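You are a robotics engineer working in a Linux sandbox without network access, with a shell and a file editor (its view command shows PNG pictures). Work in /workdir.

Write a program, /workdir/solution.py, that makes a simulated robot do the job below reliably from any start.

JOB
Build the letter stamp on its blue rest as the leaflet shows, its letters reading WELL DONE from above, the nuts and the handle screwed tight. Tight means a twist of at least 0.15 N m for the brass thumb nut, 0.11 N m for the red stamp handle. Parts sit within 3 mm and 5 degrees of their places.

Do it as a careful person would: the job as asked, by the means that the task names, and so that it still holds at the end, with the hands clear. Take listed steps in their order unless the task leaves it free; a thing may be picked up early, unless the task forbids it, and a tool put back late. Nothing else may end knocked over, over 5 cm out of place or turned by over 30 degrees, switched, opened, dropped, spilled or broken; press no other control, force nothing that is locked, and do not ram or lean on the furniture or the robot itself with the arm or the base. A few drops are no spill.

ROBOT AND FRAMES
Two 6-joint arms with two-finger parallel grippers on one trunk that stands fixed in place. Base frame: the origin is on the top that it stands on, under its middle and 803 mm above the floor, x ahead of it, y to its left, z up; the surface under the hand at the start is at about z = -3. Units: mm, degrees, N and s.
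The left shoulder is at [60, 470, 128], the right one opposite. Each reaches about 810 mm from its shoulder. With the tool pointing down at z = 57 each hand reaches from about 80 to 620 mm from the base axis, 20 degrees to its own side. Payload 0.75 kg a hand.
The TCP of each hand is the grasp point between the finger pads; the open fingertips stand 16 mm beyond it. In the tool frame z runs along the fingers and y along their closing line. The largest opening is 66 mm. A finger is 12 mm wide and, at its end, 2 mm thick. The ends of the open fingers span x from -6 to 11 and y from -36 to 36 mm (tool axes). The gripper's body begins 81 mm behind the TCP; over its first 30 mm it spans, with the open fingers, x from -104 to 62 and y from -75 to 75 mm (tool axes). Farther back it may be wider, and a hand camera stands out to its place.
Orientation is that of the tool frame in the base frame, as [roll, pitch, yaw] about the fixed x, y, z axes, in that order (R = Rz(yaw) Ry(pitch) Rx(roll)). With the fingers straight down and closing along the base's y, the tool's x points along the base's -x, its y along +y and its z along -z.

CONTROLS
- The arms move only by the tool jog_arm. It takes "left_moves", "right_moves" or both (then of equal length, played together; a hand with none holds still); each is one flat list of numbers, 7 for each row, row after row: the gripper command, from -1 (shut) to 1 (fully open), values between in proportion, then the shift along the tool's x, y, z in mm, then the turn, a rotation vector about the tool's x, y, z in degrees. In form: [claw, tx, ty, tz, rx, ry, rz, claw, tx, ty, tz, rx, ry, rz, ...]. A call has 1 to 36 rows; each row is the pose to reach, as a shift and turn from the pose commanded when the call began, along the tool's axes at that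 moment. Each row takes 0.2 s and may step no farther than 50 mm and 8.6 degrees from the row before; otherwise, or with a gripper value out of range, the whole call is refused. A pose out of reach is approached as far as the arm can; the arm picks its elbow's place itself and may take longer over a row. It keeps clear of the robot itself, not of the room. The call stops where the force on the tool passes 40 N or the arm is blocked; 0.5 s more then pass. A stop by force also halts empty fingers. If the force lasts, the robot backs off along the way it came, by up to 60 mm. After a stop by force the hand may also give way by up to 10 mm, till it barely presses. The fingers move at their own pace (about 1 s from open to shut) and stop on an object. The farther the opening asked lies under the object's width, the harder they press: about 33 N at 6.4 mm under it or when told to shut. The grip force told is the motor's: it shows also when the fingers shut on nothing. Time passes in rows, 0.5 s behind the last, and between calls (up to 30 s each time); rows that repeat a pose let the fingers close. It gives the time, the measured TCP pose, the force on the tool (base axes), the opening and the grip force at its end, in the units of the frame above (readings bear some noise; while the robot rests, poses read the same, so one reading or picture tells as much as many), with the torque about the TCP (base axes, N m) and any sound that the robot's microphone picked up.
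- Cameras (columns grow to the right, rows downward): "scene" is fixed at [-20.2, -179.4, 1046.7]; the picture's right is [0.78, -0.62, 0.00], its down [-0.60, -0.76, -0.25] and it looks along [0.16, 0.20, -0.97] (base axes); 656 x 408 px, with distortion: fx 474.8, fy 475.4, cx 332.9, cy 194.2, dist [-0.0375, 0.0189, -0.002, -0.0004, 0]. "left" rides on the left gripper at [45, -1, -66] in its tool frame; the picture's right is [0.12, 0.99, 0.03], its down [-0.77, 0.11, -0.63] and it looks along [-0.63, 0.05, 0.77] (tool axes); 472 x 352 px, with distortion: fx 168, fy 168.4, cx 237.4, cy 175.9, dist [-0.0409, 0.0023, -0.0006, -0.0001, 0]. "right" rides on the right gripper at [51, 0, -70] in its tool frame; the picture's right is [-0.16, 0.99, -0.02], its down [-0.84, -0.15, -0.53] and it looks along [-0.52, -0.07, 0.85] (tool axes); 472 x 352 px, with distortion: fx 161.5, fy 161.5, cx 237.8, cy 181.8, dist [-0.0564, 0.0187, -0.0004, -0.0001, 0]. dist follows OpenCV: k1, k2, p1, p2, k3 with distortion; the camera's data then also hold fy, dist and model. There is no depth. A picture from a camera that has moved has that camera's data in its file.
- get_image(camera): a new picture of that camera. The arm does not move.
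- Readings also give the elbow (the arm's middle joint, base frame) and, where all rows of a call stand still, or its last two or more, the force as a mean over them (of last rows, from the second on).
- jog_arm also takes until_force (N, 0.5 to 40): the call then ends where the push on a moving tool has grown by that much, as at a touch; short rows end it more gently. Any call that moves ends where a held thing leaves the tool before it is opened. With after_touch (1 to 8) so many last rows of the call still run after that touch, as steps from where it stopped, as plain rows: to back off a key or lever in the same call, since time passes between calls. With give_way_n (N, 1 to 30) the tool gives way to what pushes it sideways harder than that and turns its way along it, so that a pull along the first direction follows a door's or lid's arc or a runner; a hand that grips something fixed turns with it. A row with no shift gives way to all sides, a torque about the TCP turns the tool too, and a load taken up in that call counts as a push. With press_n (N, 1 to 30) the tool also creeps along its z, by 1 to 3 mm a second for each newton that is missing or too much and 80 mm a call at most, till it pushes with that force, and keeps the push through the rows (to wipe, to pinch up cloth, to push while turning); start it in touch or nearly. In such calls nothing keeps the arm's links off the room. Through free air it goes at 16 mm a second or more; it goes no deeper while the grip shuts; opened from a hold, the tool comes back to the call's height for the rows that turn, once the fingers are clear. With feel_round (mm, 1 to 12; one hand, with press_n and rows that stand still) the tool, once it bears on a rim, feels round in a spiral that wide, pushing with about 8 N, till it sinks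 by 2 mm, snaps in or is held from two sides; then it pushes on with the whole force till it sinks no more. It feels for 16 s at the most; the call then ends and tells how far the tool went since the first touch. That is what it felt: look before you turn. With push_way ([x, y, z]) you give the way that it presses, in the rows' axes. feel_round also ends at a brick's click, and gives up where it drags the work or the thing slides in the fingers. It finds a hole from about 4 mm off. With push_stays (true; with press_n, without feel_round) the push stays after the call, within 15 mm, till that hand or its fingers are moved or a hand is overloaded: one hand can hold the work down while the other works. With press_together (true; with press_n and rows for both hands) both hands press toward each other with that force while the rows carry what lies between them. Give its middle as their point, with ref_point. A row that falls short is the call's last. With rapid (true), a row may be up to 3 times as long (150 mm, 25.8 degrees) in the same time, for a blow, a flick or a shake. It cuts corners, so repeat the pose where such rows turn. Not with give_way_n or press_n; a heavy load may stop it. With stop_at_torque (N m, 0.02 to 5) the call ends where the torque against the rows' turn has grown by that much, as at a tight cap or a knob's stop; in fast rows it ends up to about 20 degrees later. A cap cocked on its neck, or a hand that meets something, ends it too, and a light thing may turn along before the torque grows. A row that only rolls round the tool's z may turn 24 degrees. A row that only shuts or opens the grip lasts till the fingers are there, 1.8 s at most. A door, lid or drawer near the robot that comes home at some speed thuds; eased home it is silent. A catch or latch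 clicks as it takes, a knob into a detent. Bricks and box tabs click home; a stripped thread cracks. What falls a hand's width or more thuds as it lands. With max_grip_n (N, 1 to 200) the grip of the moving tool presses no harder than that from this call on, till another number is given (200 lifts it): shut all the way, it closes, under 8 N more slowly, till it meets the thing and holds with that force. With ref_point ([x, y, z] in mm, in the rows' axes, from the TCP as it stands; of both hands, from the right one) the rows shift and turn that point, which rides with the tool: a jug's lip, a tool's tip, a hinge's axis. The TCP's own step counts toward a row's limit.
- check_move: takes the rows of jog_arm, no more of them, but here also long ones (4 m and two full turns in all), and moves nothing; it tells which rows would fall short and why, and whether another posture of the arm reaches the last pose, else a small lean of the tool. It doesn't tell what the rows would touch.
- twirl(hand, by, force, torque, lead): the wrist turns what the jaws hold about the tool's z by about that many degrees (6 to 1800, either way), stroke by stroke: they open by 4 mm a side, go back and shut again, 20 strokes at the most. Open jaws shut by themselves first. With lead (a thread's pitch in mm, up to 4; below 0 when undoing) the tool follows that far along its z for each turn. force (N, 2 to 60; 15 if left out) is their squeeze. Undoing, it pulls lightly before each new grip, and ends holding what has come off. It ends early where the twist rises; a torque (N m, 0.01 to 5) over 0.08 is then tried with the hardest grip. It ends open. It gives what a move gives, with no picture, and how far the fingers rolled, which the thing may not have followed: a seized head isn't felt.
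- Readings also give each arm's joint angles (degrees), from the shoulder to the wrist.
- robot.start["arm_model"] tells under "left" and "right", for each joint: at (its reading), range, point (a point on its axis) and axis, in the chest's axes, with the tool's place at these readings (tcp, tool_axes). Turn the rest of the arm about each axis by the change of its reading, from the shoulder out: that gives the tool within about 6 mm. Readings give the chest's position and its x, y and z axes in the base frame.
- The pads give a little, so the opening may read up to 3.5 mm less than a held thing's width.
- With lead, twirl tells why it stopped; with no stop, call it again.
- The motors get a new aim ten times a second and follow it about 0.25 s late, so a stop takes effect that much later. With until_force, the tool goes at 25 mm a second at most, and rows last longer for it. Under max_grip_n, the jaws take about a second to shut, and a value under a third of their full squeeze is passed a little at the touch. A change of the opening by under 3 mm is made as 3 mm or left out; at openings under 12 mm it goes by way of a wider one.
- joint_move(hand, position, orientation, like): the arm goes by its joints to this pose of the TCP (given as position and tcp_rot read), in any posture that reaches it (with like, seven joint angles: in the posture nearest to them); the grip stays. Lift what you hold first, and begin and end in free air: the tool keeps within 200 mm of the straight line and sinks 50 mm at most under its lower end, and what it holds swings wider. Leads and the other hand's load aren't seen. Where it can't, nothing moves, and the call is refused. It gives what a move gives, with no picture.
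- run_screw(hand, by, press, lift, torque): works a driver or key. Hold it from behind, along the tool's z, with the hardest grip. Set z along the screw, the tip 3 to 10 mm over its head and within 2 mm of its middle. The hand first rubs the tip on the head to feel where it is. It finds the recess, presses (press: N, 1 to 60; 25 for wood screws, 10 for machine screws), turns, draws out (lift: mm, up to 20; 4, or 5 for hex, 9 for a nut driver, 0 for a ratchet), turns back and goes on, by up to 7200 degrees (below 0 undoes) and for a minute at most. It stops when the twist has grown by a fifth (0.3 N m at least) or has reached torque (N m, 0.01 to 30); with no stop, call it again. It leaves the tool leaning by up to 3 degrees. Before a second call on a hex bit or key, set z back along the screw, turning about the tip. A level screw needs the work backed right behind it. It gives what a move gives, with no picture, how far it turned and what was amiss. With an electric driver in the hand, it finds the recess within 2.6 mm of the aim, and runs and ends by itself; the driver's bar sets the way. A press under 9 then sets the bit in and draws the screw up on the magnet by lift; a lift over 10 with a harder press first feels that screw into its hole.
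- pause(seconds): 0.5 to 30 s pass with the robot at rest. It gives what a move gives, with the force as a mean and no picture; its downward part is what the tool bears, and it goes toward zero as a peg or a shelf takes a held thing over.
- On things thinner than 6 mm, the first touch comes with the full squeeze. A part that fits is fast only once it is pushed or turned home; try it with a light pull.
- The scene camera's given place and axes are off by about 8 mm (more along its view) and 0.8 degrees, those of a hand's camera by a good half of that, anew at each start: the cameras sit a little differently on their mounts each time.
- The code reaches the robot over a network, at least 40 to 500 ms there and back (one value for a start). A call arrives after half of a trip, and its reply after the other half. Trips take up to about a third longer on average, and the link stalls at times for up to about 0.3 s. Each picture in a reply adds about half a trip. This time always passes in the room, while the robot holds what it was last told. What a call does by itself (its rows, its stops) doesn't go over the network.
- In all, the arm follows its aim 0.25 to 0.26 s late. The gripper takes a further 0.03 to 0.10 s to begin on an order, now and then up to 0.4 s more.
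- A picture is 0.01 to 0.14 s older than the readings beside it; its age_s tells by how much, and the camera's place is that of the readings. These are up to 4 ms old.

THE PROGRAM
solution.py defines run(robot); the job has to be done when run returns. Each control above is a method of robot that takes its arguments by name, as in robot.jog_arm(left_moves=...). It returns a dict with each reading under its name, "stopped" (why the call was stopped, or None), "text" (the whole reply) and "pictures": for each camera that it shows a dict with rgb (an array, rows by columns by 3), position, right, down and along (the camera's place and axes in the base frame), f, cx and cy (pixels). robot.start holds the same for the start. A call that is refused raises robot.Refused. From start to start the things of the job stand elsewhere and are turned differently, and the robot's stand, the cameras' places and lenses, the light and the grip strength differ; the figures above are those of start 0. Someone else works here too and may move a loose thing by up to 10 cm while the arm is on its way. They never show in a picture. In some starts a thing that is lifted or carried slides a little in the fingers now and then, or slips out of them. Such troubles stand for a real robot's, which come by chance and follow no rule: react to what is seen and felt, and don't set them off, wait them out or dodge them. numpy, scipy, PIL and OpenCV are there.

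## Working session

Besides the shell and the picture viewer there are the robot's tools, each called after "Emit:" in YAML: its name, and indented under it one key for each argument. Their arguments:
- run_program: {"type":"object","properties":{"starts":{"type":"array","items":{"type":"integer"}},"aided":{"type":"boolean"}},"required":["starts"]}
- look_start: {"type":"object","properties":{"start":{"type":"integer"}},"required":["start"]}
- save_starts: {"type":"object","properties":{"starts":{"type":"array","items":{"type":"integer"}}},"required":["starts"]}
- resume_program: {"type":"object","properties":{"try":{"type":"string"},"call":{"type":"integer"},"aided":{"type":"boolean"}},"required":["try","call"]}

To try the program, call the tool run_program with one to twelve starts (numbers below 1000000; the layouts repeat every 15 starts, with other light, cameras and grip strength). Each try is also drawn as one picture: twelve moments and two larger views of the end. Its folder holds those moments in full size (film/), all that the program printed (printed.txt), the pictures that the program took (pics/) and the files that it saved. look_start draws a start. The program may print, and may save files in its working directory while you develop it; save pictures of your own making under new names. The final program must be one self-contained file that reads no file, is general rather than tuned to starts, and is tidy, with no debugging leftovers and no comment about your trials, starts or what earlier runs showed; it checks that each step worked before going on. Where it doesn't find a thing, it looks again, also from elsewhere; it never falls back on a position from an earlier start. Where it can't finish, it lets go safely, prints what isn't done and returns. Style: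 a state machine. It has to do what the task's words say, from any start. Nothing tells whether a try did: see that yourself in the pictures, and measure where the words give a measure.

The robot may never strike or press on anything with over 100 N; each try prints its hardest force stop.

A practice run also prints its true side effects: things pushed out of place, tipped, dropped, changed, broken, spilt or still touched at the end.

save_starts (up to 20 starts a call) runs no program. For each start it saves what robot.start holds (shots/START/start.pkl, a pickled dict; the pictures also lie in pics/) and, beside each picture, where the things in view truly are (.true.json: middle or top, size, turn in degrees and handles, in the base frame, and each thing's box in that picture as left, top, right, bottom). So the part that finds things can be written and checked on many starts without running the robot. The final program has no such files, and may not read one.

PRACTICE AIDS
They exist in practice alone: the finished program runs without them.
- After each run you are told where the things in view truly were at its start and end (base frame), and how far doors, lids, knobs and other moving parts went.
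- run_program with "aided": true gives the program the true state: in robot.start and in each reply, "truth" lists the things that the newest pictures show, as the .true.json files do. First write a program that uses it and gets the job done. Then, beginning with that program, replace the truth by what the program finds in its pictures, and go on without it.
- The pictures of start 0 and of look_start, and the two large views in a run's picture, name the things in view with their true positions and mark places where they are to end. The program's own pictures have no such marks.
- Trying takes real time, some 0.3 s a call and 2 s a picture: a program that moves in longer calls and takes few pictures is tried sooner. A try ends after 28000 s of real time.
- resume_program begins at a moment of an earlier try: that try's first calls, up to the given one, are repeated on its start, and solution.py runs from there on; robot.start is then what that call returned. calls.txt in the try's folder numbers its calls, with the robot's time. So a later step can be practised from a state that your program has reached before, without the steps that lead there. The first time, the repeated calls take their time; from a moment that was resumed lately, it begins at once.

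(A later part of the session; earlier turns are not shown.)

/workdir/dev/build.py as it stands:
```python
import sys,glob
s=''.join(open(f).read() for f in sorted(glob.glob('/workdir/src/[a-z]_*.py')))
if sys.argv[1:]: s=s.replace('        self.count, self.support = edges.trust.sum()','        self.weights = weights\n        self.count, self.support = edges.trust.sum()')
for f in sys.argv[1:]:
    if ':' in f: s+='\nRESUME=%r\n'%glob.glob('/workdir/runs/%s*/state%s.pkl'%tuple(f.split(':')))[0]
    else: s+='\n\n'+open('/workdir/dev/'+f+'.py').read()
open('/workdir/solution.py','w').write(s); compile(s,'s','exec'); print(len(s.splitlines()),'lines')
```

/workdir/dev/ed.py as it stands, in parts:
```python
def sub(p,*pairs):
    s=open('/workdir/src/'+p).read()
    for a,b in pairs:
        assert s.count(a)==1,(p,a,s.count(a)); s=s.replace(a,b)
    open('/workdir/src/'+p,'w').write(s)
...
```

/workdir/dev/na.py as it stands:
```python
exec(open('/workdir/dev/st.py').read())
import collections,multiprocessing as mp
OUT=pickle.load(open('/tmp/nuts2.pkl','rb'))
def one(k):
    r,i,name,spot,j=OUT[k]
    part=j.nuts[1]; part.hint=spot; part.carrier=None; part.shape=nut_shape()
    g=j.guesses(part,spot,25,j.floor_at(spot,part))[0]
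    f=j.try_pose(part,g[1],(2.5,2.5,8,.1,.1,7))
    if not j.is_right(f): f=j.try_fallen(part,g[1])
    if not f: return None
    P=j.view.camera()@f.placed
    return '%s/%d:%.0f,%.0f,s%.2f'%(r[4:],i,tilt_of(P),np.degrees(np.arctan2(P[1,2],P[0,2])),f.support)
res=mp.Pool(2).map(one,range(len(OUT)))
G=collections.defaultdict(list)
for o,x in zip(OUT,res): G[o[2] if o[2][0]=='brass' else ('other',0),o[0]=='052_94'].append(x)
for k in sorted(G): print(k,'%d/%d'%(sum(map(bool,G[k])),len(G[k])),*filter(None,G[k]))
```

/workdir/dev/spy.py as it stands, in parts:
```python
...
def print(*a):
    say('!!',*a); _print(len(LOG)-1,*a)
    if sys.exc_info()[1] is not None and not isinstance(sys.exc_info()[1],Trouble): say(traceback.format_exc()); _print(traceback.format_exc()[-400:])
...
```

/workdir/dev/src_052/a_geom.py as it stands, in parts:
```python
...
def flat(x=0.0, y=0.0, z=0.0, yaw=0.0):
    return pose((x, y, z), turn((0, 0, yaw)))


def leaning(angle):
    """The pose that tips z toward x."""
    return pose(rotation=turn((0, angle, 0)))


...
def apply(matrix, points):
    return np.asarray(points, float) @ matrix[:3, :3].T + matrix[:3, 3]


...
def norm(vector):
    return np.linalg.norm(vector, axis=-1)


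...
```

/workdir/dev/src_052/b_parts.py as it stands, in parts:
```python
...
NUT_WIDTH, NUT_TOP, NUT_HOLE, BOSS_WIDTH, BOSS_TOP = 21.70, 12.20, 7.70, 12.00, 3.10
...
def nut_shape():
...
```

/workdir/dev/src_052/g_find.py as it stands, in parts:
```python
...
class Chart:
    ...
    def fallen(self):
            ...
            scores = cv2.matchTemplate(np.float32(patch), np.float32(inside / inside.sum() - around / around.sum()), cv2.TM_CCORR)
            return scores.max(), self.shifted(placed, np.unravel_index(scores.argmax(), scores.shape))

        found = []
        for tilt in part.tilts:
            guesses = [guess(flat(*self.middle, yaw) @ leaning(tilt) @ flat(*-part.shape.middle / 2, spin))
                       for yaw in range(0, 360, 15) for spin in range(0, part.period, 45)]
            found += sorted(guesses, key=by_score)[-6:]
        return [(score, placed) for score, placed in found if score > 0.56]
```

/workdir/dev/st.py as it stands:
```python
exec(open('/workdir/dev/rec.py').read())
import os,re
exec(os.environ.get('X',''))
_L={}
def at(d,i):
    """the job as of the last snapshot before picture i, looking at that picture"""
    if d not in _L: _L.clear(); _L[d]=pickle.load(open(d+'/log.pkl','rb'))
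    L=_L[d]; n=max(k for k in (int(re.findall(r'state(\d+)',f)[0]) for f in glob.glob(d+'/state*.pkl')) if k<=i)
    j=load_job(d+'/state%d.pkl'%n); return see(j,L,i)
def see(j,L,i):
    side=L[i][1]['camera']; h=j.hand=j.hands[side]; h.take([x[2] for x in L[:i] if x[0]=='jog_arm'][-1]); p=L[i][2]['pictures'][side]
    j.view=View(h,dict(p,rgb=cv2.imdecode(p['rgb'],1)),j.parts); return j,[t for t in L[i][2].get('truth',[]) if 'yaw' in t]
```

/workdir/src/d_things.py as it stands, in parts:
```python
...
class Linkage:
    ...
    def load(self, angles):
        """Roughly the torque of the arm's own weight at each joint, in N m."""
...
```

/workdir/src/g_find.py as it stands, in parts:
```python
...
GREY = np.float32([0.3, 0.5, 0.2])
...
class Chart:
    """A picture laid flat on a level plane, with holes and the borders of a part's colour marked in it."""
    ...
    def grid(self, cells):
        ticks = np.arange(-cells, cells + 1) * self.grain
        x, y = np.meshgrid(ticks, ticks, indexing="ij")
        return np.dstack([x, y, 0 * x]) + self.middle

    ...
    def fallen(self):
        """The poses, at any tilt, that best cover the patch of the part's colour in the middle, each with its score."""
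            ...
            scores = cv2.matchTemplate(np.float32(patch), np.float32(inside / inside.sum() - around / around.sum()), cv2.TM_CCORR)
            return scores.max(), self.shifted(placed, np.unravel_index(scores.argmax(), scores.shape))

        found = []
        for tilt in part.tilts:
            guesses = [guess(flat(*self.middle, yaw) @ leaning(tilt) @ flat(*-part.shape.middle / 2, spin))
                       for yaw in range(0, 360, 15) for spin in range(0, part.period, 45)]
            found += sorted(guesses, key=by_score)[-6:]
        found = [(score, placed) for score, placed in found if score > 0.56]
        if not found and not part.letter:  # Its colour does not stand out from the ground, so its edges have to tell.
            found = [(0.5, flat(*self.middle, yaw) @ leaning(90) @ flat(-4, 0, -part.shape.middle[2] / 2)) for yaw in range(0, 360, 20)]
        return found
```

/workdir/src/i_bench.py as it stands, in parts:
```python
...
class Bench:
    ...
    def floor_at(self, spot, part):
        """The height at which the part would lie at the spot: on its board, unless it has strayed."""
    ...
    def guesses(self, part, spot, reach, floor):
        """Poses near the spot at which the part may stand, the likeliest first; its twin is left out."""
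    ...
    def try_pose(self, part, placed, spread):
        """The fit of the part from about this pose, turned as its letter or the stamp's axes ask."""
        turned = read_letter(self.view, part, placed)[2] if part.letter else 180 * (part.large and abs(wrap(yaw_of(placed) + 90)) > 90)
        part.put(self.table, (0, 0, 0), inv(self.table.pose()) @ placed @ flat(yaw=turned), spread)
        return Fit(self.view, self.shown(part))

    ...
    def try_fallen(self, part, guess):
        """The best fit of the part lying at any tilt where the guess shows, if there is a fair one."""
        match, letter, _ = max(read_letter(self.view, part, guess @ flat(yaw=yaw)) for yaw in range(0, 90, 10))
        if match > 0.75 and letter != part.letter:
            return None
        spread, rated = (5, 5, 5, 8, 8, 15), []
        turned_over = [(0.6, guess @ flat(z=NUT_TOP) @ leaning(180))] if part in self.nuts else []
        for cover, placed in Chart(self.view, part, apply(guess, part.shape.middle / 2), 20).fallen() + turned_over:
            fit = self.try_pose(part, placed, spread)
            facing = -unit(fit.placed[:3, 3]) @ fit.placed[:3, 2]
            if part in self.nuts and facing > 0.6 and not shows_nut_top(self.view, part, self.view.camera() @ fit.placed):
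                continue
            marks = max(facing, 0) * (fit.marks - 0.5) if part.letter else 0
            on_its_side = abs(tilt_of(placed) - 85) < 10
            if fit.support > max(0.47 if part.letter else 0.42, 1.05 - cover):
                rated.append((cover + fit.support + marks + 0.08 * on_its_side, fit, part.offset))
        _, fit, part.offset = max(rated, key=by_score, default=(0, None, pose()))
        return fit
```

```bash
cd /workdir && cat > dev/nc.py <<'E'
exec(open('/workdir/dev/st.py').read())
OUT=pickle.load(open('/tmp/nuts2.pkl','rb')); R=[]
for r,i,name,spot,j in OUT:
    part=j.nuts[1]; part.hint=spot; part.carrier=None; part.shape=nut_shape()
    g=j.guesses(part,spot,25,j.floor_at(spot,part))[0]
    c=Chart(j.view,part,apply(g[1],part.shape.middle/2),20)
    n=len(c.rgb); rad=np.hypot(*np.mgrid[:n,:n]-n//2)*c.grain
    G=ndimage.gaussian_gradient_magnitude(c.rgb@GREY,1)
    R.append((np.percentile(G[rad<12],85)/np.percentile(G[abs(rad-24)<3],97),r[4:],i,name))
print(*['%.1f:%s/%d/%s%d'%(a,r,i,n[0][0],n[1]) for a,r,i,n in sorted(R)[::-1][:45]])
E
OMP_NUM_THREADS=1 python dev/nc.py
```

```text
8.9:94/1180/b90 6.3:94/961/n0 4.7:94/1178/b90 4.4:94/958/b90 4.0:94/1048/b90 3.9:94/529/b90 3.7:94/479/b90 3.7:94/690/n0 2.8:94/455/b90 2.7:70/143/y0 2.0:62/255/b180 2.0:94/556/n0 1.9:61/99/y0 1.8:68/96/y0 1.8:94/837/n0 1.8:68/67/y0 1.7:94/498/n0 1.7:94/547/n0 1.7:94/697/n0 1.7:94/549/n0 1.6:68/63/y0 1.5:94/496/n0 1.5:94/905/n0 1.5:94/684/n0 1.4:94/785/n0 1.4:68/122/y0 1.4:56/79/y0 1.4:94/467/n0 1.4:94/678/n0 1.3:94/481/n0 1.3:56/77/y0 1.3:69/106/y0 1.3:68/69/y0 1.3:94/552/n0 1.2:94/705/n0 1.2:60/137/n0 1.2:68/98/y0 1.2:61/78/b90 1.2:60/122/n0 1.2:60/132/n0 1.2:68/57/y0 1.1:60/130/n0 1.0:94/543/n0 1.0:94/818/n0 1.0:94/569/n0
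```

```bash
cd /workdir && python - <<'E'
exec(open('/workdir/dev/ed.py').read())
sub('g_find.py',
('''        found = [(score, placed) for score, placed in found if score > 0.56]
        if not found and not part.letter:  # Its colour does not stand out from the ground, so its edges have to tell.
            found = [(0.5, flat(*self.middle, yaw) @ leaning(90) @ flat(-4, 0, -part.shape.middle[2] / 2)) for yaw in range(0, 360, 20)]
        return found
''','''        return [(score, placed) for score, placed in found if score > 0.56]

    def stands_alone(self):
        """Whether some small thing lies in the middle, with bare ground all round it."""
        away = norm(self.grid(self.cells + self.margin) - self.middle)
        contrast = ndimage.gaussian_gradient_magnitude(self.rgb @ GREY, 1)
        return np.percentile(contrast[away < 12], 85) > 2.3 * np.percentile(contrast[abs(away - 24) < 3], 97)
'''))
sub('i_bench.py',
('''        spread, rated = (5, 5, 5, 8, 8, 15), []
        turned_over = [(0.6, guess @ flat(z=NUT_TOP) @ leaning(180))] if part in self.nuts else []
        for cover, placed in Chart(self.view, part, apply(guess, part.shape.middle / 2), 20).fallen() + turned_over:
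            fit = self.try_pose(part, placed, spread)
''','''        chart = Chart(self.view, part, apply(guess, part.shape.middle / 2), 20)
        poses, rated = chart.fallen(), []
        if part in self.nuts:  # Brass may not stand out from wood; then its edges alone have to tell.
            poses.append((0.6, guess @ flat(z=NUT_TOP) @ leaning(180)))
            if chart.stands_alone():
                poses += [(0.5, flat(*chart.middle, yaw) @ leaning(90) @ flat(-4, 0, -NUT_TOP / 2)) for yaw in range(0, 360, 20)]
        for cover, placed in poses:
            fit = self.try_pose(part, placed, (5, 5, 5, 8, 8, 15))
'''))
E
time OMP_NUM_THREADS=1 python dev/na.py
```

```text
(('brass', 1), False) 1/1 70/74:1,-118,s0.78
(('brass', 13), False) 1/1 70/95:0,25,s0.54
(('brass', 24), False) 0/1
(('brass', 90), False) 0/1
(('brass', 90), True) 6/7 94/479:87,90,s0.58 94/529:84,-94,s0.62 94/958:90,87,s0.58 94/1048:92,90,s0.62 94/1178:100,-99,s0.75 94/1180:83,85,s0.55
(('brass', 143), False) 4/4 68/524:142,55,s0.61 68/612:157,-4,s0.58 68/644:151,56,s0.60 68/655:141,55,s0.61
(('brass', 179), False) 1/1 60/78:176,138,s0.51
(('brass', 180), False) 6/6 62/101:172,60,s0.53 62/114:167,-103,s0.62 62/158:160,55,s0.63 62/170:178,-156,s0.62 62/182:179,-80,s0.70 62/255:168,16,s0.50
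(('other', 0), False) 1/30 60/106:169,50,s0.55
(('other', 0), True) 5/88 94/481:2,-76,s0.81 94/549:4,-172,s0.75 94/552:167,-43,s0.46 94/690:101,83,s0.64 94/961:95,-86,s0.56
real	1m59.206s
user	3m39.028s
sys	0m0.877s
```

```bash
cd /workdir && python dev/build.py && cp -r src dev/src_061 && cp solution.py dev/clean_061.py
```

```text
1942 lines
```

Emit:
run_program:
  starts: [92,94,99,100,101,102,103,104,105,106,107,108]

```text
start 92: the program ran to its end; ended at 1428 s after 770 calls; force stops 0; side effects: none; picture: runs/062_start92/film.png
truly, at the start (base frame, mm): blue stamp rest middle [155.0, -11.0, 9.0], turned -80.0 degrees; white letter frame middle [108.0, -255.0, 33.0], turned 86.0 degrees; red letter block middle [132.0, 178.0, 19.0], turned -93.0 degrees; yellow letter block middle [82.0, 289.0, 19.0], turned 89.0 degrees; green letter block middle [86.0, 139.0, 19.0], turned -4.0 degrees; green letter block middle [131.0, 216.0, 19.0], turned -94.0 degrees; blue letter block middle [129.0, 291.0, 19.0], turned 92.0 degrees; orange letter block middle [130.0, 253.0, 19.0], turned -83.0 degrees; purple letter block middle [84.0, 214.0, 19.0], turned -87.0 degrees; yellow letter block middle [133.0, 141.0, 19.0], turned 179.0 degrees; brown back plate middle [194.0, -262.0, 23.0], turned 82.0 degrees; brass thumb nut middle [52.0, -195.0, 12.0], turned -77.0 degrees; brass thumb nut middle [46.0, -321.0, 12.0], turned 143.0 degrees; red stamp handle middle [48.0, -251.0, 26.0], turned 4.0 degrees; letter stamp leaflet middle [543.0, 44.0, 129.0], turned -80.0 degrees; pink letter block middle [85.0, 177.0, 19.0], turned -88.0 degrees
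truly, at the end (base frame, mm): blue stamp rest middle [131.0, -60.0, 9.0], turned -97.0 degrees; white letter frame middle [131.0, -60.0, 32.0], turned 82.0 degrees; red letter block middle [151.0, -33.0, 21.0], turned -98.0 degrees; yellow letter block middle [148.0, -52.0, 22.0], turned -98.0 degrees; green letter block middle [143.0, -91.0, 22.0], turned -98.0 degrees; green letter block middle [145.0, -72.0, 22.0], turned -98.0 degrees; blue letter block middle [119.0, -29.0, 21.0], turned -98.0 degrees; orange letter block middle [116.0, -48.0, 22.0], turned -97.0 degrees; purple letter block middle [113.0, -67.0, 22.0], turned -98.0 degrees; yellow letter block middle [111.0, -87.0, 22.0], turned -97.0 degrees; brown back plate middle [130.0, -59.0, 42.0], turned 82.0 degrees; brass thumb nut middle [123.0, -116.0, 48.0], turned 48.0 degrees; brass thumb nut middle [138.0, -4.0, 48.0], turned -62.0 degrees; red stamp handle middle [130.0, -59.0, 63.0], turned 81.0 degrees; blank white sheet middle [273.0, 325.0, -2.0], its own corners [[187.0, 420.0, 1.0], [212.0, 212.0, 2.0], [359.0, 229.0, -2.0], [334.0, 438.0, -2.0]], 100% lying open; stamped sheet middle [336.0, -346.0, -2.0], its own corners [[233.0, -245.0, 1.0], [239.0, -457.0, -2.0], [443.0, -449.0, 2.0], [432.0, -235.0, -2.0]], 100% lying open
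truly, parts that move: red ink pad lid turns from 0 (shut) to 178 (open) degrees: -0 at the start, -0 to -0 on the way, -0 at the end
rest: the rest is no longer where it stood
frame: the rest is no longer where it stood
The stamp is built.

start 94: the program ran to its end; ended at 1193 s after 713 calls; force stops 0; side effects: none; picture: runs/062_start94/film.png
truly, at the start (base frame, mm): blue stamp rest middle [143.0, 28.0, 1.0], turned -103.0 degrees; white letter frame middle [89.0, -247.0, 26.0], turned 100.0 degrees; red letter block middle [84.0, 323.0, 11.0], turned -93.0 degrees; yellow letter block middle [40.0, 245.0, 11.0], turned 0.0 degrees; green letter block middle [92.0, 171.0, 11.0], turned -179.0 degrees; green letter block middle [86.0, 285.0, 11.0], turned 93.0 degrees; blue letter block middle [88.0, 247.0, 11.0], turned -3.0 degrees; orange letter block middle [37.0, 321.0, 11.0], turned -173.0 degrees; purple letter block middle [90.0, 209.0, 11.0], turned 96.0 degrees; yellow letter block middle [44.0, 169.0, 11.0], turned -85.0 degrees; brown back plate middle [183.0, -229.0, 16.0], turned -88.0 degrees; brass thumb nut middle [12.0, -223.0, 4.0], turned 142.0 degrees; brass thumb nut middle [32.0, -316.0, 4.0], turned -5.0 degrees; red stamp handle middle [34.0, -265.0, 19.0], turned -174.0 degrees; cream stamp middle [389.0, -520.0, 10.0], turned 104.0 degrees; cream stamp cap middle [389.0, -520.0, -4.0], turned 104.0 degrees
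truly, at the end (base frame, mm): blue stamp rest middle [142.0, 27.0, 1.0], turned -104.0 degrees; white letter frame middle [142.0, 28.0, 24.0], turned 76.0 degrees; red letter block middle [165.0, 52.0, 14.0], turned -104.0 degrees; yellow letter block middle [119.0, 2.0, 14.0], turned -104.0 degrees; green letter block middle [156.0, 14.0, 14.0], turned -104.0 degrees; green letter block middle [150.0, -5.0, 14.0], turned -104.0 degrees; blue letter block middle [134.0, 60.0, 14.0], turned -104.0 degrees; orange letter block middle [129.0, 41.0, 14.0], turned 76.0 degrees; purple letter block middle [124.0, 22.0, 14.0], turned 75.0 degrees; yellow letter block middle [161.0, 33.0, 14.0], turned -106.0 degrees; brown back plate middle [142.0, 29.0, 35.0], turned -104.0 degrees; brass thumb nut middle [128.0, -28.0, 42.0], turned 34.0 degrees; brass thumb nut middle [156.0, 83.0, 41.0], turned -57.0 degrees; red stamp handle middle [142.0, 29.0, 56.0], turned 75.0 degrees; blank white sheet middle [289.0, 328.0, -9.0], its own corners [[205.0, 426.0, -7.0], [225.0, 217.0, -6.0], [372.0, 231.0, -9.0], [352.0, 440.0, -9.0]], 100% lying open; stamped sheet middle [335.0, -344.0, -9.0], its own corners [[234.0, -240.0, -7.0], [235.0, -453.0, -9.0], [439.0, -450.0, -6.0], [434.0, -235.0, -9.0]], 100% lying open
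truly, parts that move: red ink pad lid turns from 0 (shut) to 178 (open) degrees: -0 at the start, -0 to -0 on the way, -0 at the end
The stamp is built.

start 99: the program ran to its end; ended at 1357 s after 659 calls; force stops 0; side effects: none; picture: runs/062_start99/film.png
truly, at the start (base frame, mm): blue stamp rest middle [170.0, -49.0, 10.0], turned -92.0 degrees; white letter frame middle [82.0, -245.0, 35.0], turned 80.0 degrees; red letter block middle [161.0, 95.0, 20.0], turned 178.0 degrees; yellow letter block middle [111.0, 248.0, 20.0], turned 91.0 degrees; green letter block middle [159.0, 248.0, 20.0], turned 91.0 degrees; green letter block middle [160.0, 171.0, 20.0], turned -94.0 degrees; blue letter block middle [112.0, 171.0, 20.0], turned 84.0 degrees; orange letter block middle [160.0, 210.0, 20.0], turned -175.0 degrees; purple letter block middle [113.0, 94.0, 20.0], turned 91.0 degrees; yellow letter block middle [160.0, 133.0, 20.0], turned 6.0 degrees; brown back plate middle [168.0, -261.0, 25.0], turned 78.0 degrees; brass thumb nut middle [20.0, -173.0, 13.0], turned 138.0 degrees; brass thumb nut middle [-4.0, -286.0, 13.0], turned -5.0 degrees; red stamp handle middle [8.0, -229.0, 28.0], turned -96.0 degrees; letter stamp leaflet middle [542.0, 33.0, 122.0], turned -97.0 degrees; red ink pad lid middle [445.0, 330.0, 10.0], turned to -0.0 degrees (shut 0.0, open 178.0)
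truly, at the end (base frame, mm): blue stamp rest middle [170.0, -48.0, 10.0], turned -92.0 degrees; white letter frame middle [170.0, -48.0, 33.0], turned 88.0 degrees; red letter block middle [188.0, -19.0, 23.0], turned -92.0 degrees; yellow letter block middle [187.0, -39.0, 23.0], turned -92.0 degrees; green letter block middle [186.0, -59.0, 23.0], turned -92.0 degrees; green letter block middle [185.0, -79.0, 23.0], turned -92.0 degrees; blue letter block middle [155.0, -18.0, 23.0], turned -92.0 degrees; orange letter block middle [154.0, -37.0, 23.0], turned 88.0 degrees; purple letter block middle [153.0, -58.0, 23.0], turned 89.0 degrees; yellow letter block middle [153.0, -78.0, 23.0], turned -92.0 degrees; brown back plate middle [169.0, -47.0, 44.0], turned 88.0 degrees; brass thumb nut middle [168.0, -106.0, 51.0], turned -54.0 degrees; brass thumb nut middle [172.0, 9.0, 50.0], turned -137.0 degrees; red stamp handle middle [169.0, -47.0, 65.0], turned 159.0 degrees; blank white sheet middle [306.0, 307.0, -1.0], its own corners [[230.0, 411.0, 2.0], [234.0, 201.0, 3.0], [382.0, 203.0, -1.0], [378.0, 413.0, -1.0]], 100% lying open; stamped sheet middle [299.0, -366.0, -1.0], its own corners [[207.0, -255.0, 2.0], [191.0, -467.0, -1.0], [395.0, -480.0, 3.0], [407.0, -266.0, -1.0]], 100% lying open
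truly, parts that move: red ink pad lid turns from 0 (shut) to 178 (open) degrees: -0 at the start, -0 to -0 on the way, -0 at the end
The stamp is built.

start 100: the program ran to its end; ended at 1285 s after 729 calls; force stops 0; side effects: none; picture: runs/062_start100/film.png
truly, at the start (base frame, mm): blue stamp rest middle [144.0, -52.0, 2.0], turned -93.0 degrees; white letter frame middle [67.0, -244.0, 27.0], turned 89.0 degrees; red letter block middle [123.0, 171.0, 12.0], turned 9.0 degrees; yellow letter block middle [61.0, 279.0, 12.0], turned 1.0 degrees; green letter block middle [127.0, 133.0, 12.0], turned 97.0 degrees; green letter block middle [118.0, 209.0, 12.0], turned -170.0 degrees; blue letter block middle [113.0, 247.0, 12.0], turned 97.0 degrees; orange letter block middle [80.0, 127.0, 12.0], turned 97.0 degrees; purple letter block middle [108.0, 285.0, 12.0], turned 5.0 degrees; yellow letter block middle [70.0, 203.0, 12.0], turned 12.0 degrees; brown back plate middle [169.0, -259.0, 16.0], turned 101.0 degrees; brass thumb nut middle [11.0, -186.0, 5.0], turned -157.0 degrees; brass thumb nut middle [-1.0, -313.0, 5.0], turned 23.0 degrees; red stamp handle middle [-3.0, -255.0, 20.0], turned 167.0 degrees; letter stamp leaflet middle [507.0, -42.0, 119.0], turned -108.0 degrees; yellow slip middle [279.0, 515.0, -9.0], its own corners [[231.0, 592.0, -6.0], [223.0, 445.0, -9.0], [327.0, 439.0, -5.0], [336.0, 586.0, -9.0]], 100% lying open
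truly, at the end (base frame, mm): blue stamp rest middle [144.0, -52.0, 2.0], turned -93.0 degrees; white letter frame middle [144.0, -53.0, 25.0], turned 87.0 degrees; red letter block middle [162.0, -24.0, 15.0], turned -93.0 degrees; yellow letter block middle [161.0, -44.0, 15.0], turned -91.0 degrees; green letter block middle [159.0, -83.0, 15.0], turned -93.0 degrees; green letter block middle [160.0, -63.0, 15.0], turned -93.0 degrees; blue letter block middle [129.0, -22.0, 15.0], turned -93.0 degrees; orange letter block middle [128.0, -41.0, 15.0], turned 87.0 degrees; purple letter block middle [127.0, -61.0, 15.0], turned -93.0 degrees; yellow letter block middle [126.0, -82.0, 15.0], turned -93.0 degrees; brown back plate middle [143.0, -52.0, 35.0], turned 87.0 degrees; brass thumb nut middle [141.0, -110.0, 42.0], turned -142.0 degrees; brass thumb nut middle [147.0, 5.0, 42.0], turned 8.0 degrees; red stamp handle middle [143.0, -52.0, 57.0], turned 0.0 degrees; blank white sheet middle [307.0, 286.0, -9.0], its own corners [[226.0, 386.0, -6.0], [240.0, 176.0, -5.0], [387.0, 186.0, -9.0], [374.0, 395.0, -9.0]], 100% lying open; stamped sheet middle [331.0, -387.0, -9.0], its own corners [[234.0, -280.0, -6.0], [228.0, -493.0, -9.0], [433.0, -497.0, -5.0], [434.0, -282.0, -9.0]], 100% lying open
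truly, parts that move: red ink pad lid turns from 0 (shut) to 178 (open) degrees: -0 at the start, -0 to -0 on the way, -0 at the end
The stamp is built.

start 101: the program ran to its end; ended at 1297 s after 733 calls; force stops 0; side effects: none; picture: runs/062_start101/film.png
truly, at the start (base frame, mm): blue stamp rest middle [161.0, -4.0, 5.0], turned -84.0 degrees; white letter frame middle [85.0, -243.0, 30.0], turned 79.0 degrees; red letter block middle [80.0, 196.0, 15.0], turned -105.0 degrees; yellow letter block middle [92.0, 270.0, 15.0], turned -15.0 degrees; green letter block middle [27.0, 166.0, 15.0], turned 74.0 degrees; green letter block middle [52.0, 315.0, 15.0], turned -7.0 degrees; blue letter block middle [99.0, 307.0, 15.0], turned -106.0 degrees; orange letter block middle [40.0, 241.0, 15.0], turned -5.0 degrees; purple letter block middle [73.0, 159.0, 15.0], turned -7.0 degrees; yellow letter block middle [86.0, 233.0, 15.0], turned 80.0 degrees; brown back plate middle [173.0, -262.0, 19.0], turned 83.0 degrees; brass thumb nut middle [37.0, -176.0, 8.0], turned 41.0 degrees; brass thumb nut middle [26.0, -275.0, 8.0], turned -29.0 degrees; red stamp handle middle [26.0, -232.0, 23.0], turned 6.0 degrees; letter stamp leaflet middle [546.0, 67.0, 117.0], turned -85.0 degrees; desk lamp middle [483.0, 608.0, 222.0], turned -88.0 degrees
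truly, at the end (base frame, mm): blue stamp rest middle [161.0, -4.0, 5.0], turned -85.0 degrees; white letter frame middle [161.0, -4.0, 28.0], turned 95.0 degrees; red letter block middle [175.0, 27.0, 18.0], turned -85.0 degrees; yellow letter block middle [147.0, -35.0, 18.0], turned -85.0 degrees; green letter block middle [179.0, -32.0, 18.0], turned -85.0 degrees; green letter block middle [178.0, -13.0, 18.0], turned -85.0 degrees; blue letter block middle [143.0, 24.0, 18.0], turned -85.0 degrees; orange letter block middle [145.0, 4.0, 18.0], turned 95.0 degrees; purple letter block middle [146.0, -15.0, 18.0], turned -86.0 degrees; yellow letter block middle [176.0, 7.0, 18.0], turned -85.0 degrees; brown back plate middle [160.0, -3.0, 38.0], turned 95.0 degrees; brass thumb nut middle [157.0, 52.0, 44.0], turned -51.0 degrees; brass thumb nut middle [166.0, -60.0, 45.0], turned 171.0 degrees; red stamp handle middle [160.0, -3.0, 59.0], turned 179.0 degrees; blank white sheet middle [299.0, 353.0, -5.0], its own corners [[217.0, 451.0, -3.0], [234.0, 242.0, -2.0], [381.0, 254.0, -5.0], [365.0, 463.0, -5.0]], 100% lying open; stamped sheet middle [335.0, -320.0, -5.0], its own corners [[237.0, -215.0, -3.0], [234.0, -427.0, -5.0], [438.0, -427.0, -2.0], [436.0, -212.0, -5.0]], 100% lying open
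truly, parts that move: violet ink pad lid turns from 0 (shut) to 178 (open) degrees: -0 at the start, -0 to -0 on the way, -0 at the end; red ink pad lid turns from 0 (shut) to 178 (open) degrees: -0 at the start, -0 to -0 on the way, -0 at the end
The stamp is built.

start 102: the program ran to its end; ended at 1217 s after 678 calls; force stops 0; side effects: none; picture: runs/062_start102/film.png
truly, at the start (base frame, mm): blue stamp rest middle [195.0, -54.0, 10.0], turned -98.0 degrees; white letter frame middle [64.0, -262.0, 35.0], turned 104.0 degrees; red letter block middle [129.0, 203.0, 21.0], turned -80.0 degrees; yellow letter block middle [76.0, 276.0, 21.0], turned 95.0 degrees; green letter block middle [131.0, 165.0, 21.0], turned 94.0 degrees; green letter block middle [86.0, 124.0, 21.0], turned 10.0 degrees; blue letter block middle [126.0, 241.0, 21.0], turned 100.0 degrees; orange letter block middle [124.0, 279.0, 21.0], turned 94.0 degrees; purple letter block middle [81.0, 200.0, 21.0], turned 97.0 degrees; yellow letter block middle [133.0, 127.0, 21.0], turned 9.0 degrees; brown back plate middle [143.0, -259.0, 25.0], turned 99.0 degrees; brass thumb nut middle [-5.0, -213.0, 13.0], turned 0.0 degrees; brass thumb nut middle [11.0, -327.0, 13.0], turned -51.0 degrees; red stamp handle middle [3.0, -270.0, 28.0], turned 87.0 degrees; letter stamp leaflet middle [537.0, -172.0, 126.0], turned -92.0 degrees; blank white sheet middle [332.0, 292.0, 0.0], its own corners [[262.0, 399.0, 2.0], [255.0, 189.0, 3.0], [403.0, 185.0, 0.0], [410.0, 395.0, 0.0]], 100% lying open
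truly, at the end (base frame, mm): blue stamp rest middle [195.0, -54.0, 10.0], turned -98.0 degrees; white letter frame middle [195.0, -54.0, 33.0], turned 82.0 degrees; red letter block middle [215.0, -27.0, 23.0], turned -98.0 degrees; yellow letter block middle [212.0, -46.0, 23.0], turned -98.0 degrees; green letter block middle [209.0, -66.0, 23.0], turned -98.0 degrees; green letter block middle [206.0, -85.0, 23.0], turned -98.0 degrees; blue letter block middle [183.0, -22.0, 23.0], turned -98.0 degrees; orange letter block middle [180.0, -42.0, 23.0], turned 82.0 degrees; purple letter block middle [177.0, -61.0, 23.0], turned 82.0 degrees; yellow letter block middle [174.0, -81.0, 23.0], turned -98.0 degrees; brown back plate middle [194.0, -53.0, 44.0], turned 82.0 degrees; brass thumb nut middle [203.0, 3.0, 50.0], turned 144.0 degrees; brass thumb nut middle [187.0, -110.0, 51.0], turned 63.0 degrees; red stamp handle middle [194.0, -53.0, 65.0], turned 16.0 degrees; blank white sheet middle [332.0, 292.0, 0.0], its own corners [[262.0, 399.0, 2.0], [255.0, 189.0, 3.0], [403.0, 185.0, 0.0], [410.0, 395.0, 0.0]], 100% lying open; stamped sheet middle [294.0, -380.0, 0.0], its own corners [[208.0, -265.0, 2.0], [181.0, -476.0, 0.0], [385.0, -499.0, 3.0], [406.0, -285.0, 0.0]], 100% lying open
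The stamp is built.

start 103: the program ran to its end; ended at 1260 s after 690 calls; force stops 0; side effects: none; picture: runs/062_start103/film.png
truly, at the start (base frame, mm): blue stamp rest middle [202.0, -59.0, 2.0], turned -103.0 degrees; white letter frame middle [58.0, -262.0, 28.0], turned 81.0 degrees; red letter block middle [146.0, 236.0, 12.0], turned -6.0 degrees; yellow letter block middle [106.0, 285.0, 12.0], turned 78.0 degrees; green letter block middle [129.0, 159.0, 12.0], turned -107.0 degrees; green letter block middle [89.0, 208.0, 12.0], turned 174.0 degrees; blue letter block middle [137.0, 197.0, 12.0], turned -19.0 degrees; orange letter block middle [72.0, 131.0, 12.0], turned 78.0 degrees; purple letter block middle [154.0, 275.0, 12.0], turned -103.0 degrees; yellow letter block middle [121.0, 120.0, 12.0], turned 164.0 degrees; brown back plate middle [144.0, -272.0, 17.0], turned 92.0 degrees; brass thumb nut middle [5.0, -191.0, 5.0], turned 68.0 degrees; brass thumb nut middle [-3.0, -309.0, 5.0], turned -102.0 degrees; red stamp handle middle [1.0, -250.0, 20.0], turned 171.0 degrees; red ink pad lid middle [462.0, 304.0, 2.0], turned to -0.0 degrees (shut 0.0, open 178.0); red ink pad middle [462.0, 303.0, -4.0], turned -118.0 degrees
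truly, at the end (base frame, mm): blue stamp rest middle [202.0, -59.0, 2.0], turned -103.0 degrees; white letter frame middle [202.0, -59.0, 26.0], turned 76.0 degrees; red letter block middle [225.0, -33.0, 15.0], turned -104.0 degrees; yellow letter block middle [221.0, -53.0, 15.0], turned -104.0 degrees; green letter block middle [210.0, -93.0, 15.0], turned -104.0 degrees; green letter block middle [216.0, -73.0, 15.0], turned -105.0 degrees; blue letter block middle [193.0, -25.0, 15.0], turned -104.0 degrees; orange letter block middle [188.0, -45.0, 15.0], turned 76.0 degrees; purple letter block middle [183.0, -65.0, 15.0], turned -104.0 degrees; yellow letter block middle [178.0, -85.0, 15.0], turned -104.0 degrees; brown back plate middle [201.0, -58.0, 36.0], turned 76.0 degrees; brass thumb nut middle [216.0, -1.0, 43.0], turned 106.0 degrees; brass thumb nut middle [187.0, -117.0, 44.0], turned -84.0 degrees; red stamp handle middle [201.0, -58.0, 59.0], turned 75.0 degrees; blank white sheet middle [307.0, 285.0, -9.0], its own corners [[232.0, 389.0, -7.0], [234.0, 179.0, -6.0], [382.0, 181.0, -9.0], [380.0, 391.0, -9.0]], 100% lying open; stamped sheet middle [296.0, -389.0, -9.0], its own corners [[205.0, -277.0, -7.0], [187.0, -488.0, -9.0], [391.0, -503.0, -6.0], [404.0, -289.0, -9.0]], 100% lying open
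truly, parts that move: red ink pad lid turns from 0 (shut) to 178 (open) degrees: -0 at the start, -0 to -0 on the way, -0 at the end
frame: stopped in row 9 (right hand): the held thing left the tool; the commanded pose is now the measured one
The stamp is built.

start 104: the program ran to its end; ended at 1317 s after 774 calls; force stops 0; side effects: none; picture: runs/062_start104/film.png
truly, at the start (base frame, mm): blue stamp rest middle [102.0, -15.0, 6.0], turned -90.0 degrees; white letter frame middle [77.0, -281.0, 31.0], turned 71.0 degrees; red letter block middle [122.0, 167.0, 16.0], turned -4.0 degrees; yellow letter block middle [72.0, 133.0, 16.0], turned -1.0 degrees; green letter block middle [84.0, 283.0, 16.0], turned -3.0 degrees; green letter block middle [131.0, 280.0, 16.0], turned -1.0 degrees; blue letter block middle [120.0, 129.0, 16.0], turned -95.0 degrees; orange letter block middle [78.0, 208.0, 16.0], turned 88.0 degrees; purple letter block middle [125.0, 204.0, 16.0], turned 86.0 degrees; yellow letter block middle [129.0, 242.0, 16.0], turned -2.0 degrees; brown back plate middle [166.0, -296.0, 20.0], turned 84.0 degrees; brass thumb nut middle [45.0, -195.0, 9.0], turned -94.0 degrees; brass thumb nut middle [5.0, -301.0, 9.0], turned 129.0 degrees; red stamp handle middle [25.0, -248.0, 23.0], turned -78.0 degrees; letter stamp leaflet middle [476.0, -9.0, 120.0], turned -83.0 degrees; blank white sheet middle [290.0, 305.0, -5.0], its own corners [[209.0, 405.0, -2.0], [224.0, 195.0, -1.0], [371.0, 206.0, -5.0], [356.0, 415.0, -5.0]], 100% lying open
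truly, at the end (base frame, mm): blue stamp rest middle [133.0, -23.0, 6.0], turned -90.0 degrees; white letter frame middle [132.0, -23.0, 29.0], turned 90.0 degrees; red letter block middle [149.0, 6.0, 19.0], turned -90.0 degrees; yellow letter block middle [116.0, -53.0, 19.0], turned -90.0 degrees; green letter block middle [149.0, -33.0, 19.0], turned -90.0 degrees; green letter block middle [148.0, -54.0, 19.0], turned -90.0 degrees; blue letter block middle [116.0, 6.0, 19.0], turned -90.0 degrees; orange letter block middle [117.0, -13.0, 19.0], turned 90.0 degrees; purple letter block middle [116.0, -33.0, 19.0], turned 89.0 degrees; yellow letter block middle [148.0, -13.0, 19.0], turned -90.0 degrees; brown back plate middle [132.0, -22.0, 39.0], turned 90.0 degrees; brass thumb nut middle [133.0, 34.0, 45.0], turned 153.0 degrees; brass thumb nut middle [132.0, -80.0, 46.0], turned 12.0 degrees; red stamp handle middle [132.0, -22.0, 60.0], turned -70.0 degrees; blank white sheet middle [290.0, 305.0, -5.0], its own corners [[209.0, 405.0, -2.0], [224.0, 195.0, -1.0], [371.0, 206.0, -5.0], [356.0, 415.0, -5.0]], 100% lying open; stamped sheet middle [320.0, -368.0, -5.0], its own corners [[222.0, -262.0, -2.0], [218.0, -474.0, -5.0], [422.0, -476.0, -1.0], [422.0, -261.0, -5.0]], 100% lying open
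truly, parts that move: red ink pad lid turns from 0 (shut) to 178 (open) degrees: -0 at the start, -0 to -0 on the way, -0 at the end
nut: stopped in row 6 (right hand): the held thing left the tool; the commanded pose is now the measured one
The stamp is built.

start 105: the program ran to its end; ended at 1157 s after 725 calls; force stops 0; side effects: none; picture: runs/062_start105/film.png
truly, at the start (base frame, mm): blue stamp rest middle [206.0, -38.0, 8.0], turned -110.0 degrees; white letter frame middle [72.0, -256.0, 33.0], turned 94.0 degrees; red letter block middle [139.0, 132.0, 18.0], turned 102.0 degrees; yellow letter block middle [78.0, 195.0, 18.0], turned 102.0 degrees; green letter block middle [124.0, 205.0, 18.0], turned 102.0 degrees; green letter block middle [116.0, 242.0, 18.0], turned 108.0 degrees; blue letter block middle [131.0, 168.0, 18.0], turned -75.0 degrees; orange letter block middle [93.0, 122.0, 18.0], turned 18.0 degrees; purple letter block middle [108.0, 279.0, 18.0], turned -168.0 degrees; yellow letter block middle [62.0, 269.0, 18.0], turned 102.0 degrees; brown back plate middle [150.0, -249.0, 22.0], turned 94.0 degrees; brass thumb nut middle [17.0, -215.0, 11.0], turned -69.0 degrees; brass thumb nut middle [17.0, -316.0, 11.0], turned 168.0 degrees; red stamp handle middle [16.0, -272.0, 26.0], turned 123.0 degrees; red ink pad lid middle [436.0, 342.0, 10.0], turned to -0.0 degrees (shut 0.0, open 178.0); red ink pad middle [437.0, 341.0, 3.0], turned -73.0 degrees
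truly, at the end (base frame, mm): blue stamp rest middle [206.0, -38.0, 8.0], turned -110.0 degrees; white letter frame middle [206.0, -38.0, 31.0], turned 70.0 degrees; red letter block middle [231.0, -16.0, 21.0], turned -110.0 degrees; yellow letter block middle [181.0, -60.0, 21.0], turned -110.0 degrees; green letter block middle [211.0, -71.0, 21.0], turned -110.0 degrees; green letter block middle [218.0, -53.0, 21.0], turned -110.0 degrees; blue letter block middle [202.0, -5.0, 21.0], turned -110.0 degrees; orange letter block middle [194.0, -23.0, 21.0], turned 69.0 degrees; purple letter block middle [188.0, -41.0, 21.0], turned 70.0 degrees; yellow letter block middle [224.0, -34.0, 21.0], turned -108.0 degrees; brown back plate middle [206.0, -36.0, 41.0], turned 70.0 degrees; brass thumb nut middle [187.0, -90.0, 48.0], turned 107.0 degrees; brass thumb nut middle [226.0, 15.0, 47.0], turned 59.0 degrees; red stamp handle middle [206.0, -36.0, 62.0], turned 116.0 degrees; blank white sheet middle [296.0, 299.0, -2.0], its own corners [[213.0, 397.0, 0.0], [231.0, 188.0, 1.0], [379.0, 200.0, -2.0], [361.0, 410.0, -2.0]], 100% lying open; stamped sheet middle [336.0, -374.0, -2.0], its own corners [[237.0, -269.0, 0.0], [235.0, -482.0, -2.0], [440.0, -481.0, 1.0], [436.0, -266.0, -2.0]], 100% lying open
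truly, parts that move: red ink pad lid turns from 0 (shut) to 178 (open) degrees: -0 at the start, -0 to -0 on the way, -0 at the end
The stamp is built.

start 106: the program ran to its end; ended at 1192 s after 703 calls; force stops 0; side effects: none; picture: runs/062_start106/film.png
truly, at the start (base frame, mm): blue stamp rest middle [217.0, -26.0, 7.0], turned -96.0 degrees; white letter frame middle [77.0, -248.0, 33.0], turned 101.0 degrees; red letter block middle [88.0, 172.0, 18.0], turned 8.0 degrees; yellow letter block middle [85.0, 210.0, 18.0], turned 95.0 degrees; green letter block middle [37.0, 206.0, 18.0], turned 95.0 degrees; green letter block middle [82.0, 249.0, 18.0], turned -173.0 degrees; blue letter block middle [78.0, 288.0, 18.0], turned 95.0 degrees; orange letter block middle [30.0, 283.0, 18.0], turned 95.0 degrees; purple letter block middle [92.0, 133.0, 18.0], turned 179.0 degrees; yellow letter block middle [43.0, 129.0, 18.0], turned 178.0 degrees; brown back plate middle [156.0, -233.0, 22.0], turned 101.0 degrees; brass thumb nut middle [5.0, -203.0, 10.0], turned 5.0 degrees; brass thumb nut middle [27.0, -317.0, 10.0], turned 67.0 degrees; red stamp handle middle [21.0, -272.0, 25.0], turned 81.0 degrees; blank white sheet middle [283.0, 326.0, -3.0], its own corners [[197.0, 421.0, -1.0], [222.0, 213.0, 0.0], [369.0, 231.0, -3.0], [344.0, 439.0, -3.0]], 100% lying open; red ink pad lid middle [446.0, 346.0, 9.0], turned to -0.0 degrees (shut 0.0, open 178.0)
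truly, at the end (base frame, mm): blue stamp rest middle [217.0, -25.0, 7.0], turned -96.0 degrees; white letter frame middle [217.0, -26.0, 31.0], turned 84.0 degrees; red letter block middle [237.0, 2.0, 20.0], turned -96.0 degrees; yellow letter block middle [235.0, -17.0, 20.0], turned -96.0 degrees; green letter block middle [232.0, -38.0, 21.0], turned -97.0 degrees; green letter block middle [230.0, -58.0, 21.0], turned -96.0 degrees; blue letter block middle [204.0, 6.0, 20.0], turned -96.0 degrees; orange letter block middle [202.0, -14.0, 20.0], turned 83.0 degrees; purple letter block middle [199.0, -34.0, 21.0], turned 84.0 degrees; yellow letter block middle [197.0, -54.0, 21.0], turned -96.0 degrees; brown back plate middle [216.0, -25.0, 41.0], turned 83.0 degrees; brass thumb nut middle [210.0, -83.0, 48.0], turned -103.0 degrees; brass thumb nut middle [224.0, 32.0, 48.0], turned 13.0 degrees; red stamp handle middle [216.0, -25.0, 63.0], turned -126.0 degrees; blank white sheet middle [283.0, 326.0, -3.0], its own corners [[197.0, 421.0, -1.0], [222.0, 213.0, 0.0], [369.0, 231.0, -3.0], [344.0, 439.0, -3.0]], 100% lying open; stamped sheet middle [347.0, -344.0, -3.0], its own corners [[244.0, -243.0, -1.0], [250.0, -456.0, -3.0], [454.0, -448.0, 0.0], [443.0, -233.0, -3.0]], 100% lying open
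truly, parts that move: red ink pad lid turns from 0 (shut) to 178 (open) degrees: -0 at the start, -0 to -0 on the way, -0 at the end
The stamp is built.

start 107: the program ran to its end; ended at 1261 s after 693 calls; force stops 0; side effects: none; picture: runs/062_start107/film.png
truly, at the start (base frame, mm): blue stamp rest middle [155.0, -11.0, 9.0], turned -80.0 degrees; white letter frame middle [108.0, -255.0, 33.0], turned 86.0 degrees; red letter block middle [132.0, 178.0, 19.0], turned -93.0 degrees; yellow letter block middle [82.0, 289.0, 19.0], turned 89.0 degrees; green letter block middle [86.0, 139.0, 19.0], turned -4.0 degrees; green letter block middle [131.0, 216.0, 19.0], turned -94.0 degrees; blue letter block middle [129.0, 291.0, 19.0], turned 92.0 degrees; orange letter block middle [130.0, 253.0, 19.0], turned -83.0 degrees; purple letter block middle [84.0, 214.0, 19.0], turned -87.0 degrees; yellow letter block middle [133.0, 141.0, 19.0], turned 179.0 degrees; brown back plate middle [194.0, -262.0, 23.0], turned 82.0 degrees; brass thumb nut middle [52.0, -195.0, 12.0], turned -77.0 degrees; brass thumb nut middle [46.0, -321.0, 12.0], turned 143.0 degrees; red stamp handle middle [48.0, -251.0, 26.0], turned 4.0 degrees; red ink pad lid middle [417.0, 370.0, 11.0], turned to -0.0 degrees (shut 0.0, open 178.0); red ink pad middle [417.0, 369.0, 4.0], turned -70.0 degrees
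truly, at the end (base frame, mm): blue stamp rest middle [155.0, -11.0, 9.0], turned -80.0 degrees; white letter frame middle [155.0, -11.0, 32.0], turned 100.0 degrees; red letter block middle [166.0, 20.0, 21.0], turned -80.0 degrees; yellow letter block middle [169.0, 1.0, 22.0], turned -80.0 degrees; green letter block middle [176.0, -38.0, 22.0], turned -80.0 degrees; green letter block middle [172.0, -18.0, 22.0], turned -80.0 degrees; blue letter block middle [135.0, 15.0, 21.0], turned -80.0 degrees; orange letter block middle [138.0, -5.0, 22.0], turned -80.0 degrees; purple letter block middle [141.0, -24.0, 22.0], turned -80.0 degrees; yellow letter block middle [144.0, -43.0, 22.0], turned -80.0 degrees; brown back plate middle [154.0, -11.0, 42.0], turned 99.0 degrees; brass thumb nut middle [164.0, -67.0, 48.0], turned 9.0 degrees; brass thumb nut middle [146.0, 44.0, 48.0], turned -37.0 degrees; red stamp handle middle [154.0, -11.0, 63.0], turned 92.0 degrees; blank white sheet middle [273.0, 325.0, -2.0], its own corners [[187.0, 420.0, 1.0], [212.0, 212.0, 2.0], [359.0, 229.0, -2.0], [334.0, 438.0, -2.0]], 100% lying open; stamped sheet middle [336.0, -346.0, -2.0], its own corners [[233.0, -245.0, 1.0], [239.0, -457.0, -2.0], [443.0, -449.0, 2.0], [432.0, -235.0, -2.0]], 100% lying open
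truly, parts that move: red ink pad lid turns from 0 (shut) to 178 (open) degrees: -0 at the start, -0 to -0 on the way, -0 at the end
The stamp is built.

start 108: the program ran to its end; ended at 1181 s after 715 calls; force stops 0; side effects: none; picture: runs/062_start108/film.png
truly, at the start (base frame, mm): blue stamp rest middle [169.0, -11.0, 9.0], turned -92.0 degrees; white letter frame middle [104.0, -245.0, 35.0], turned 84.0 degrees; red letter block middle [123.0, 175.0, 20.0], turned 99.0 degrees; yellow letter block middle [59.0, 286.0, 20.0], turned -171.0 degrees; green letter block middle [128.0, 136.0, 20.0], turned 102.0 degrees; green letter block middle [118.0, 214.0, 20.0], turned -77.0 degrees; blue letter block middle [79.0, 130.0, 20.0], turned -85.0 degrees; orange letter block middle [113.0, 253.0, 20.0], turned -179.0 degrees; purple letter block middle [108.0, 292.0, 20.0], turned 8.0 degrees; yellow letter block middle [69.0, 208.0, 20.0], turned 1.0 degrees; brown back plate middle [182.0, -260.0, 24.0], turned 91.0 degrees; brass thumb nut middle [48.0, -183.0, 12.0], turned 116.0 degrees; brass thumb nut middle [37.0, -308.0, 12.0], turned 144.0 degrees; red stamp handle middle [17.0, -251.0, 27.0], turned 155.0 degrees; cream stamp middle [411.0, -510.0, 17.0], turned 53.0 degrees; cream stamp cap middle [411.0, -510.0, 3.0], turned 53.0 degrees
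truly, at the end (base frame, mm): blue stamp rest middle [168.0, -11.0, 9.0], turned -93.0 degrees; white letter frame middle [168.0, -11.0, 33.0], turned 87.0 degrees; red letter block middle [187.0, 18.0, 22.0], turned -93.0 degrees; yellow letter block middle [186.0, -2.0, 22.0], turned -93.0 degrees; green letter block middle [183.0, -43.0, 23.0], turned -93.0 degrees; green letter block middle [184.0, -22.0, 22.0], turned -93.0 degrees; blue letter block middle [154.0, 20.0, 22.0], turned -93.0 degrees; orange letter block middle [152.0, 0.0, 22.0], turned 88.0 degrees; purple letter block middle [151.0, -20.0, 22.0], turned -92.0 degrees; yellow letter block middle [150.0, -41.0, 23.0], turned -92.0 degrees; brown back plate middle [168.0, -10.0, 43.0], turned 87.0 degrees; brass thumb nut middle [172.0, 48.0, 50.0], turned 144.0 degrees; brass thumb nut middle [165.0, -70.0, 51.0], turned 144.0 degrees; red stamp handle middle [168.0, -10.0, 66.0], turned -31.0 degrees; blank white sheet middle [287.0, 328.0, -2.0], its own corners [[202.0, 424.0, 1.0], [226.0, 215.0, 2.0], [373.0, 232.0, -2.0], [349.0, 441.0, -2.0]], 100% lying open; stamped sheet middle [347.0, -343.0, -2.0], its own corners [[244.0, -241.0, 0.0], [249.0, -454.0, -2.0], [453.0, -447.0, 1.0], [444.0, -232.0, -2.0]], 100% lying open
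truly, parts that move: red ink pad lid turns from 0 (shut) to 178 (open) degrees: -0 at the start, -0 to -0 on the way, -0 at the end
The stamp is built.
```

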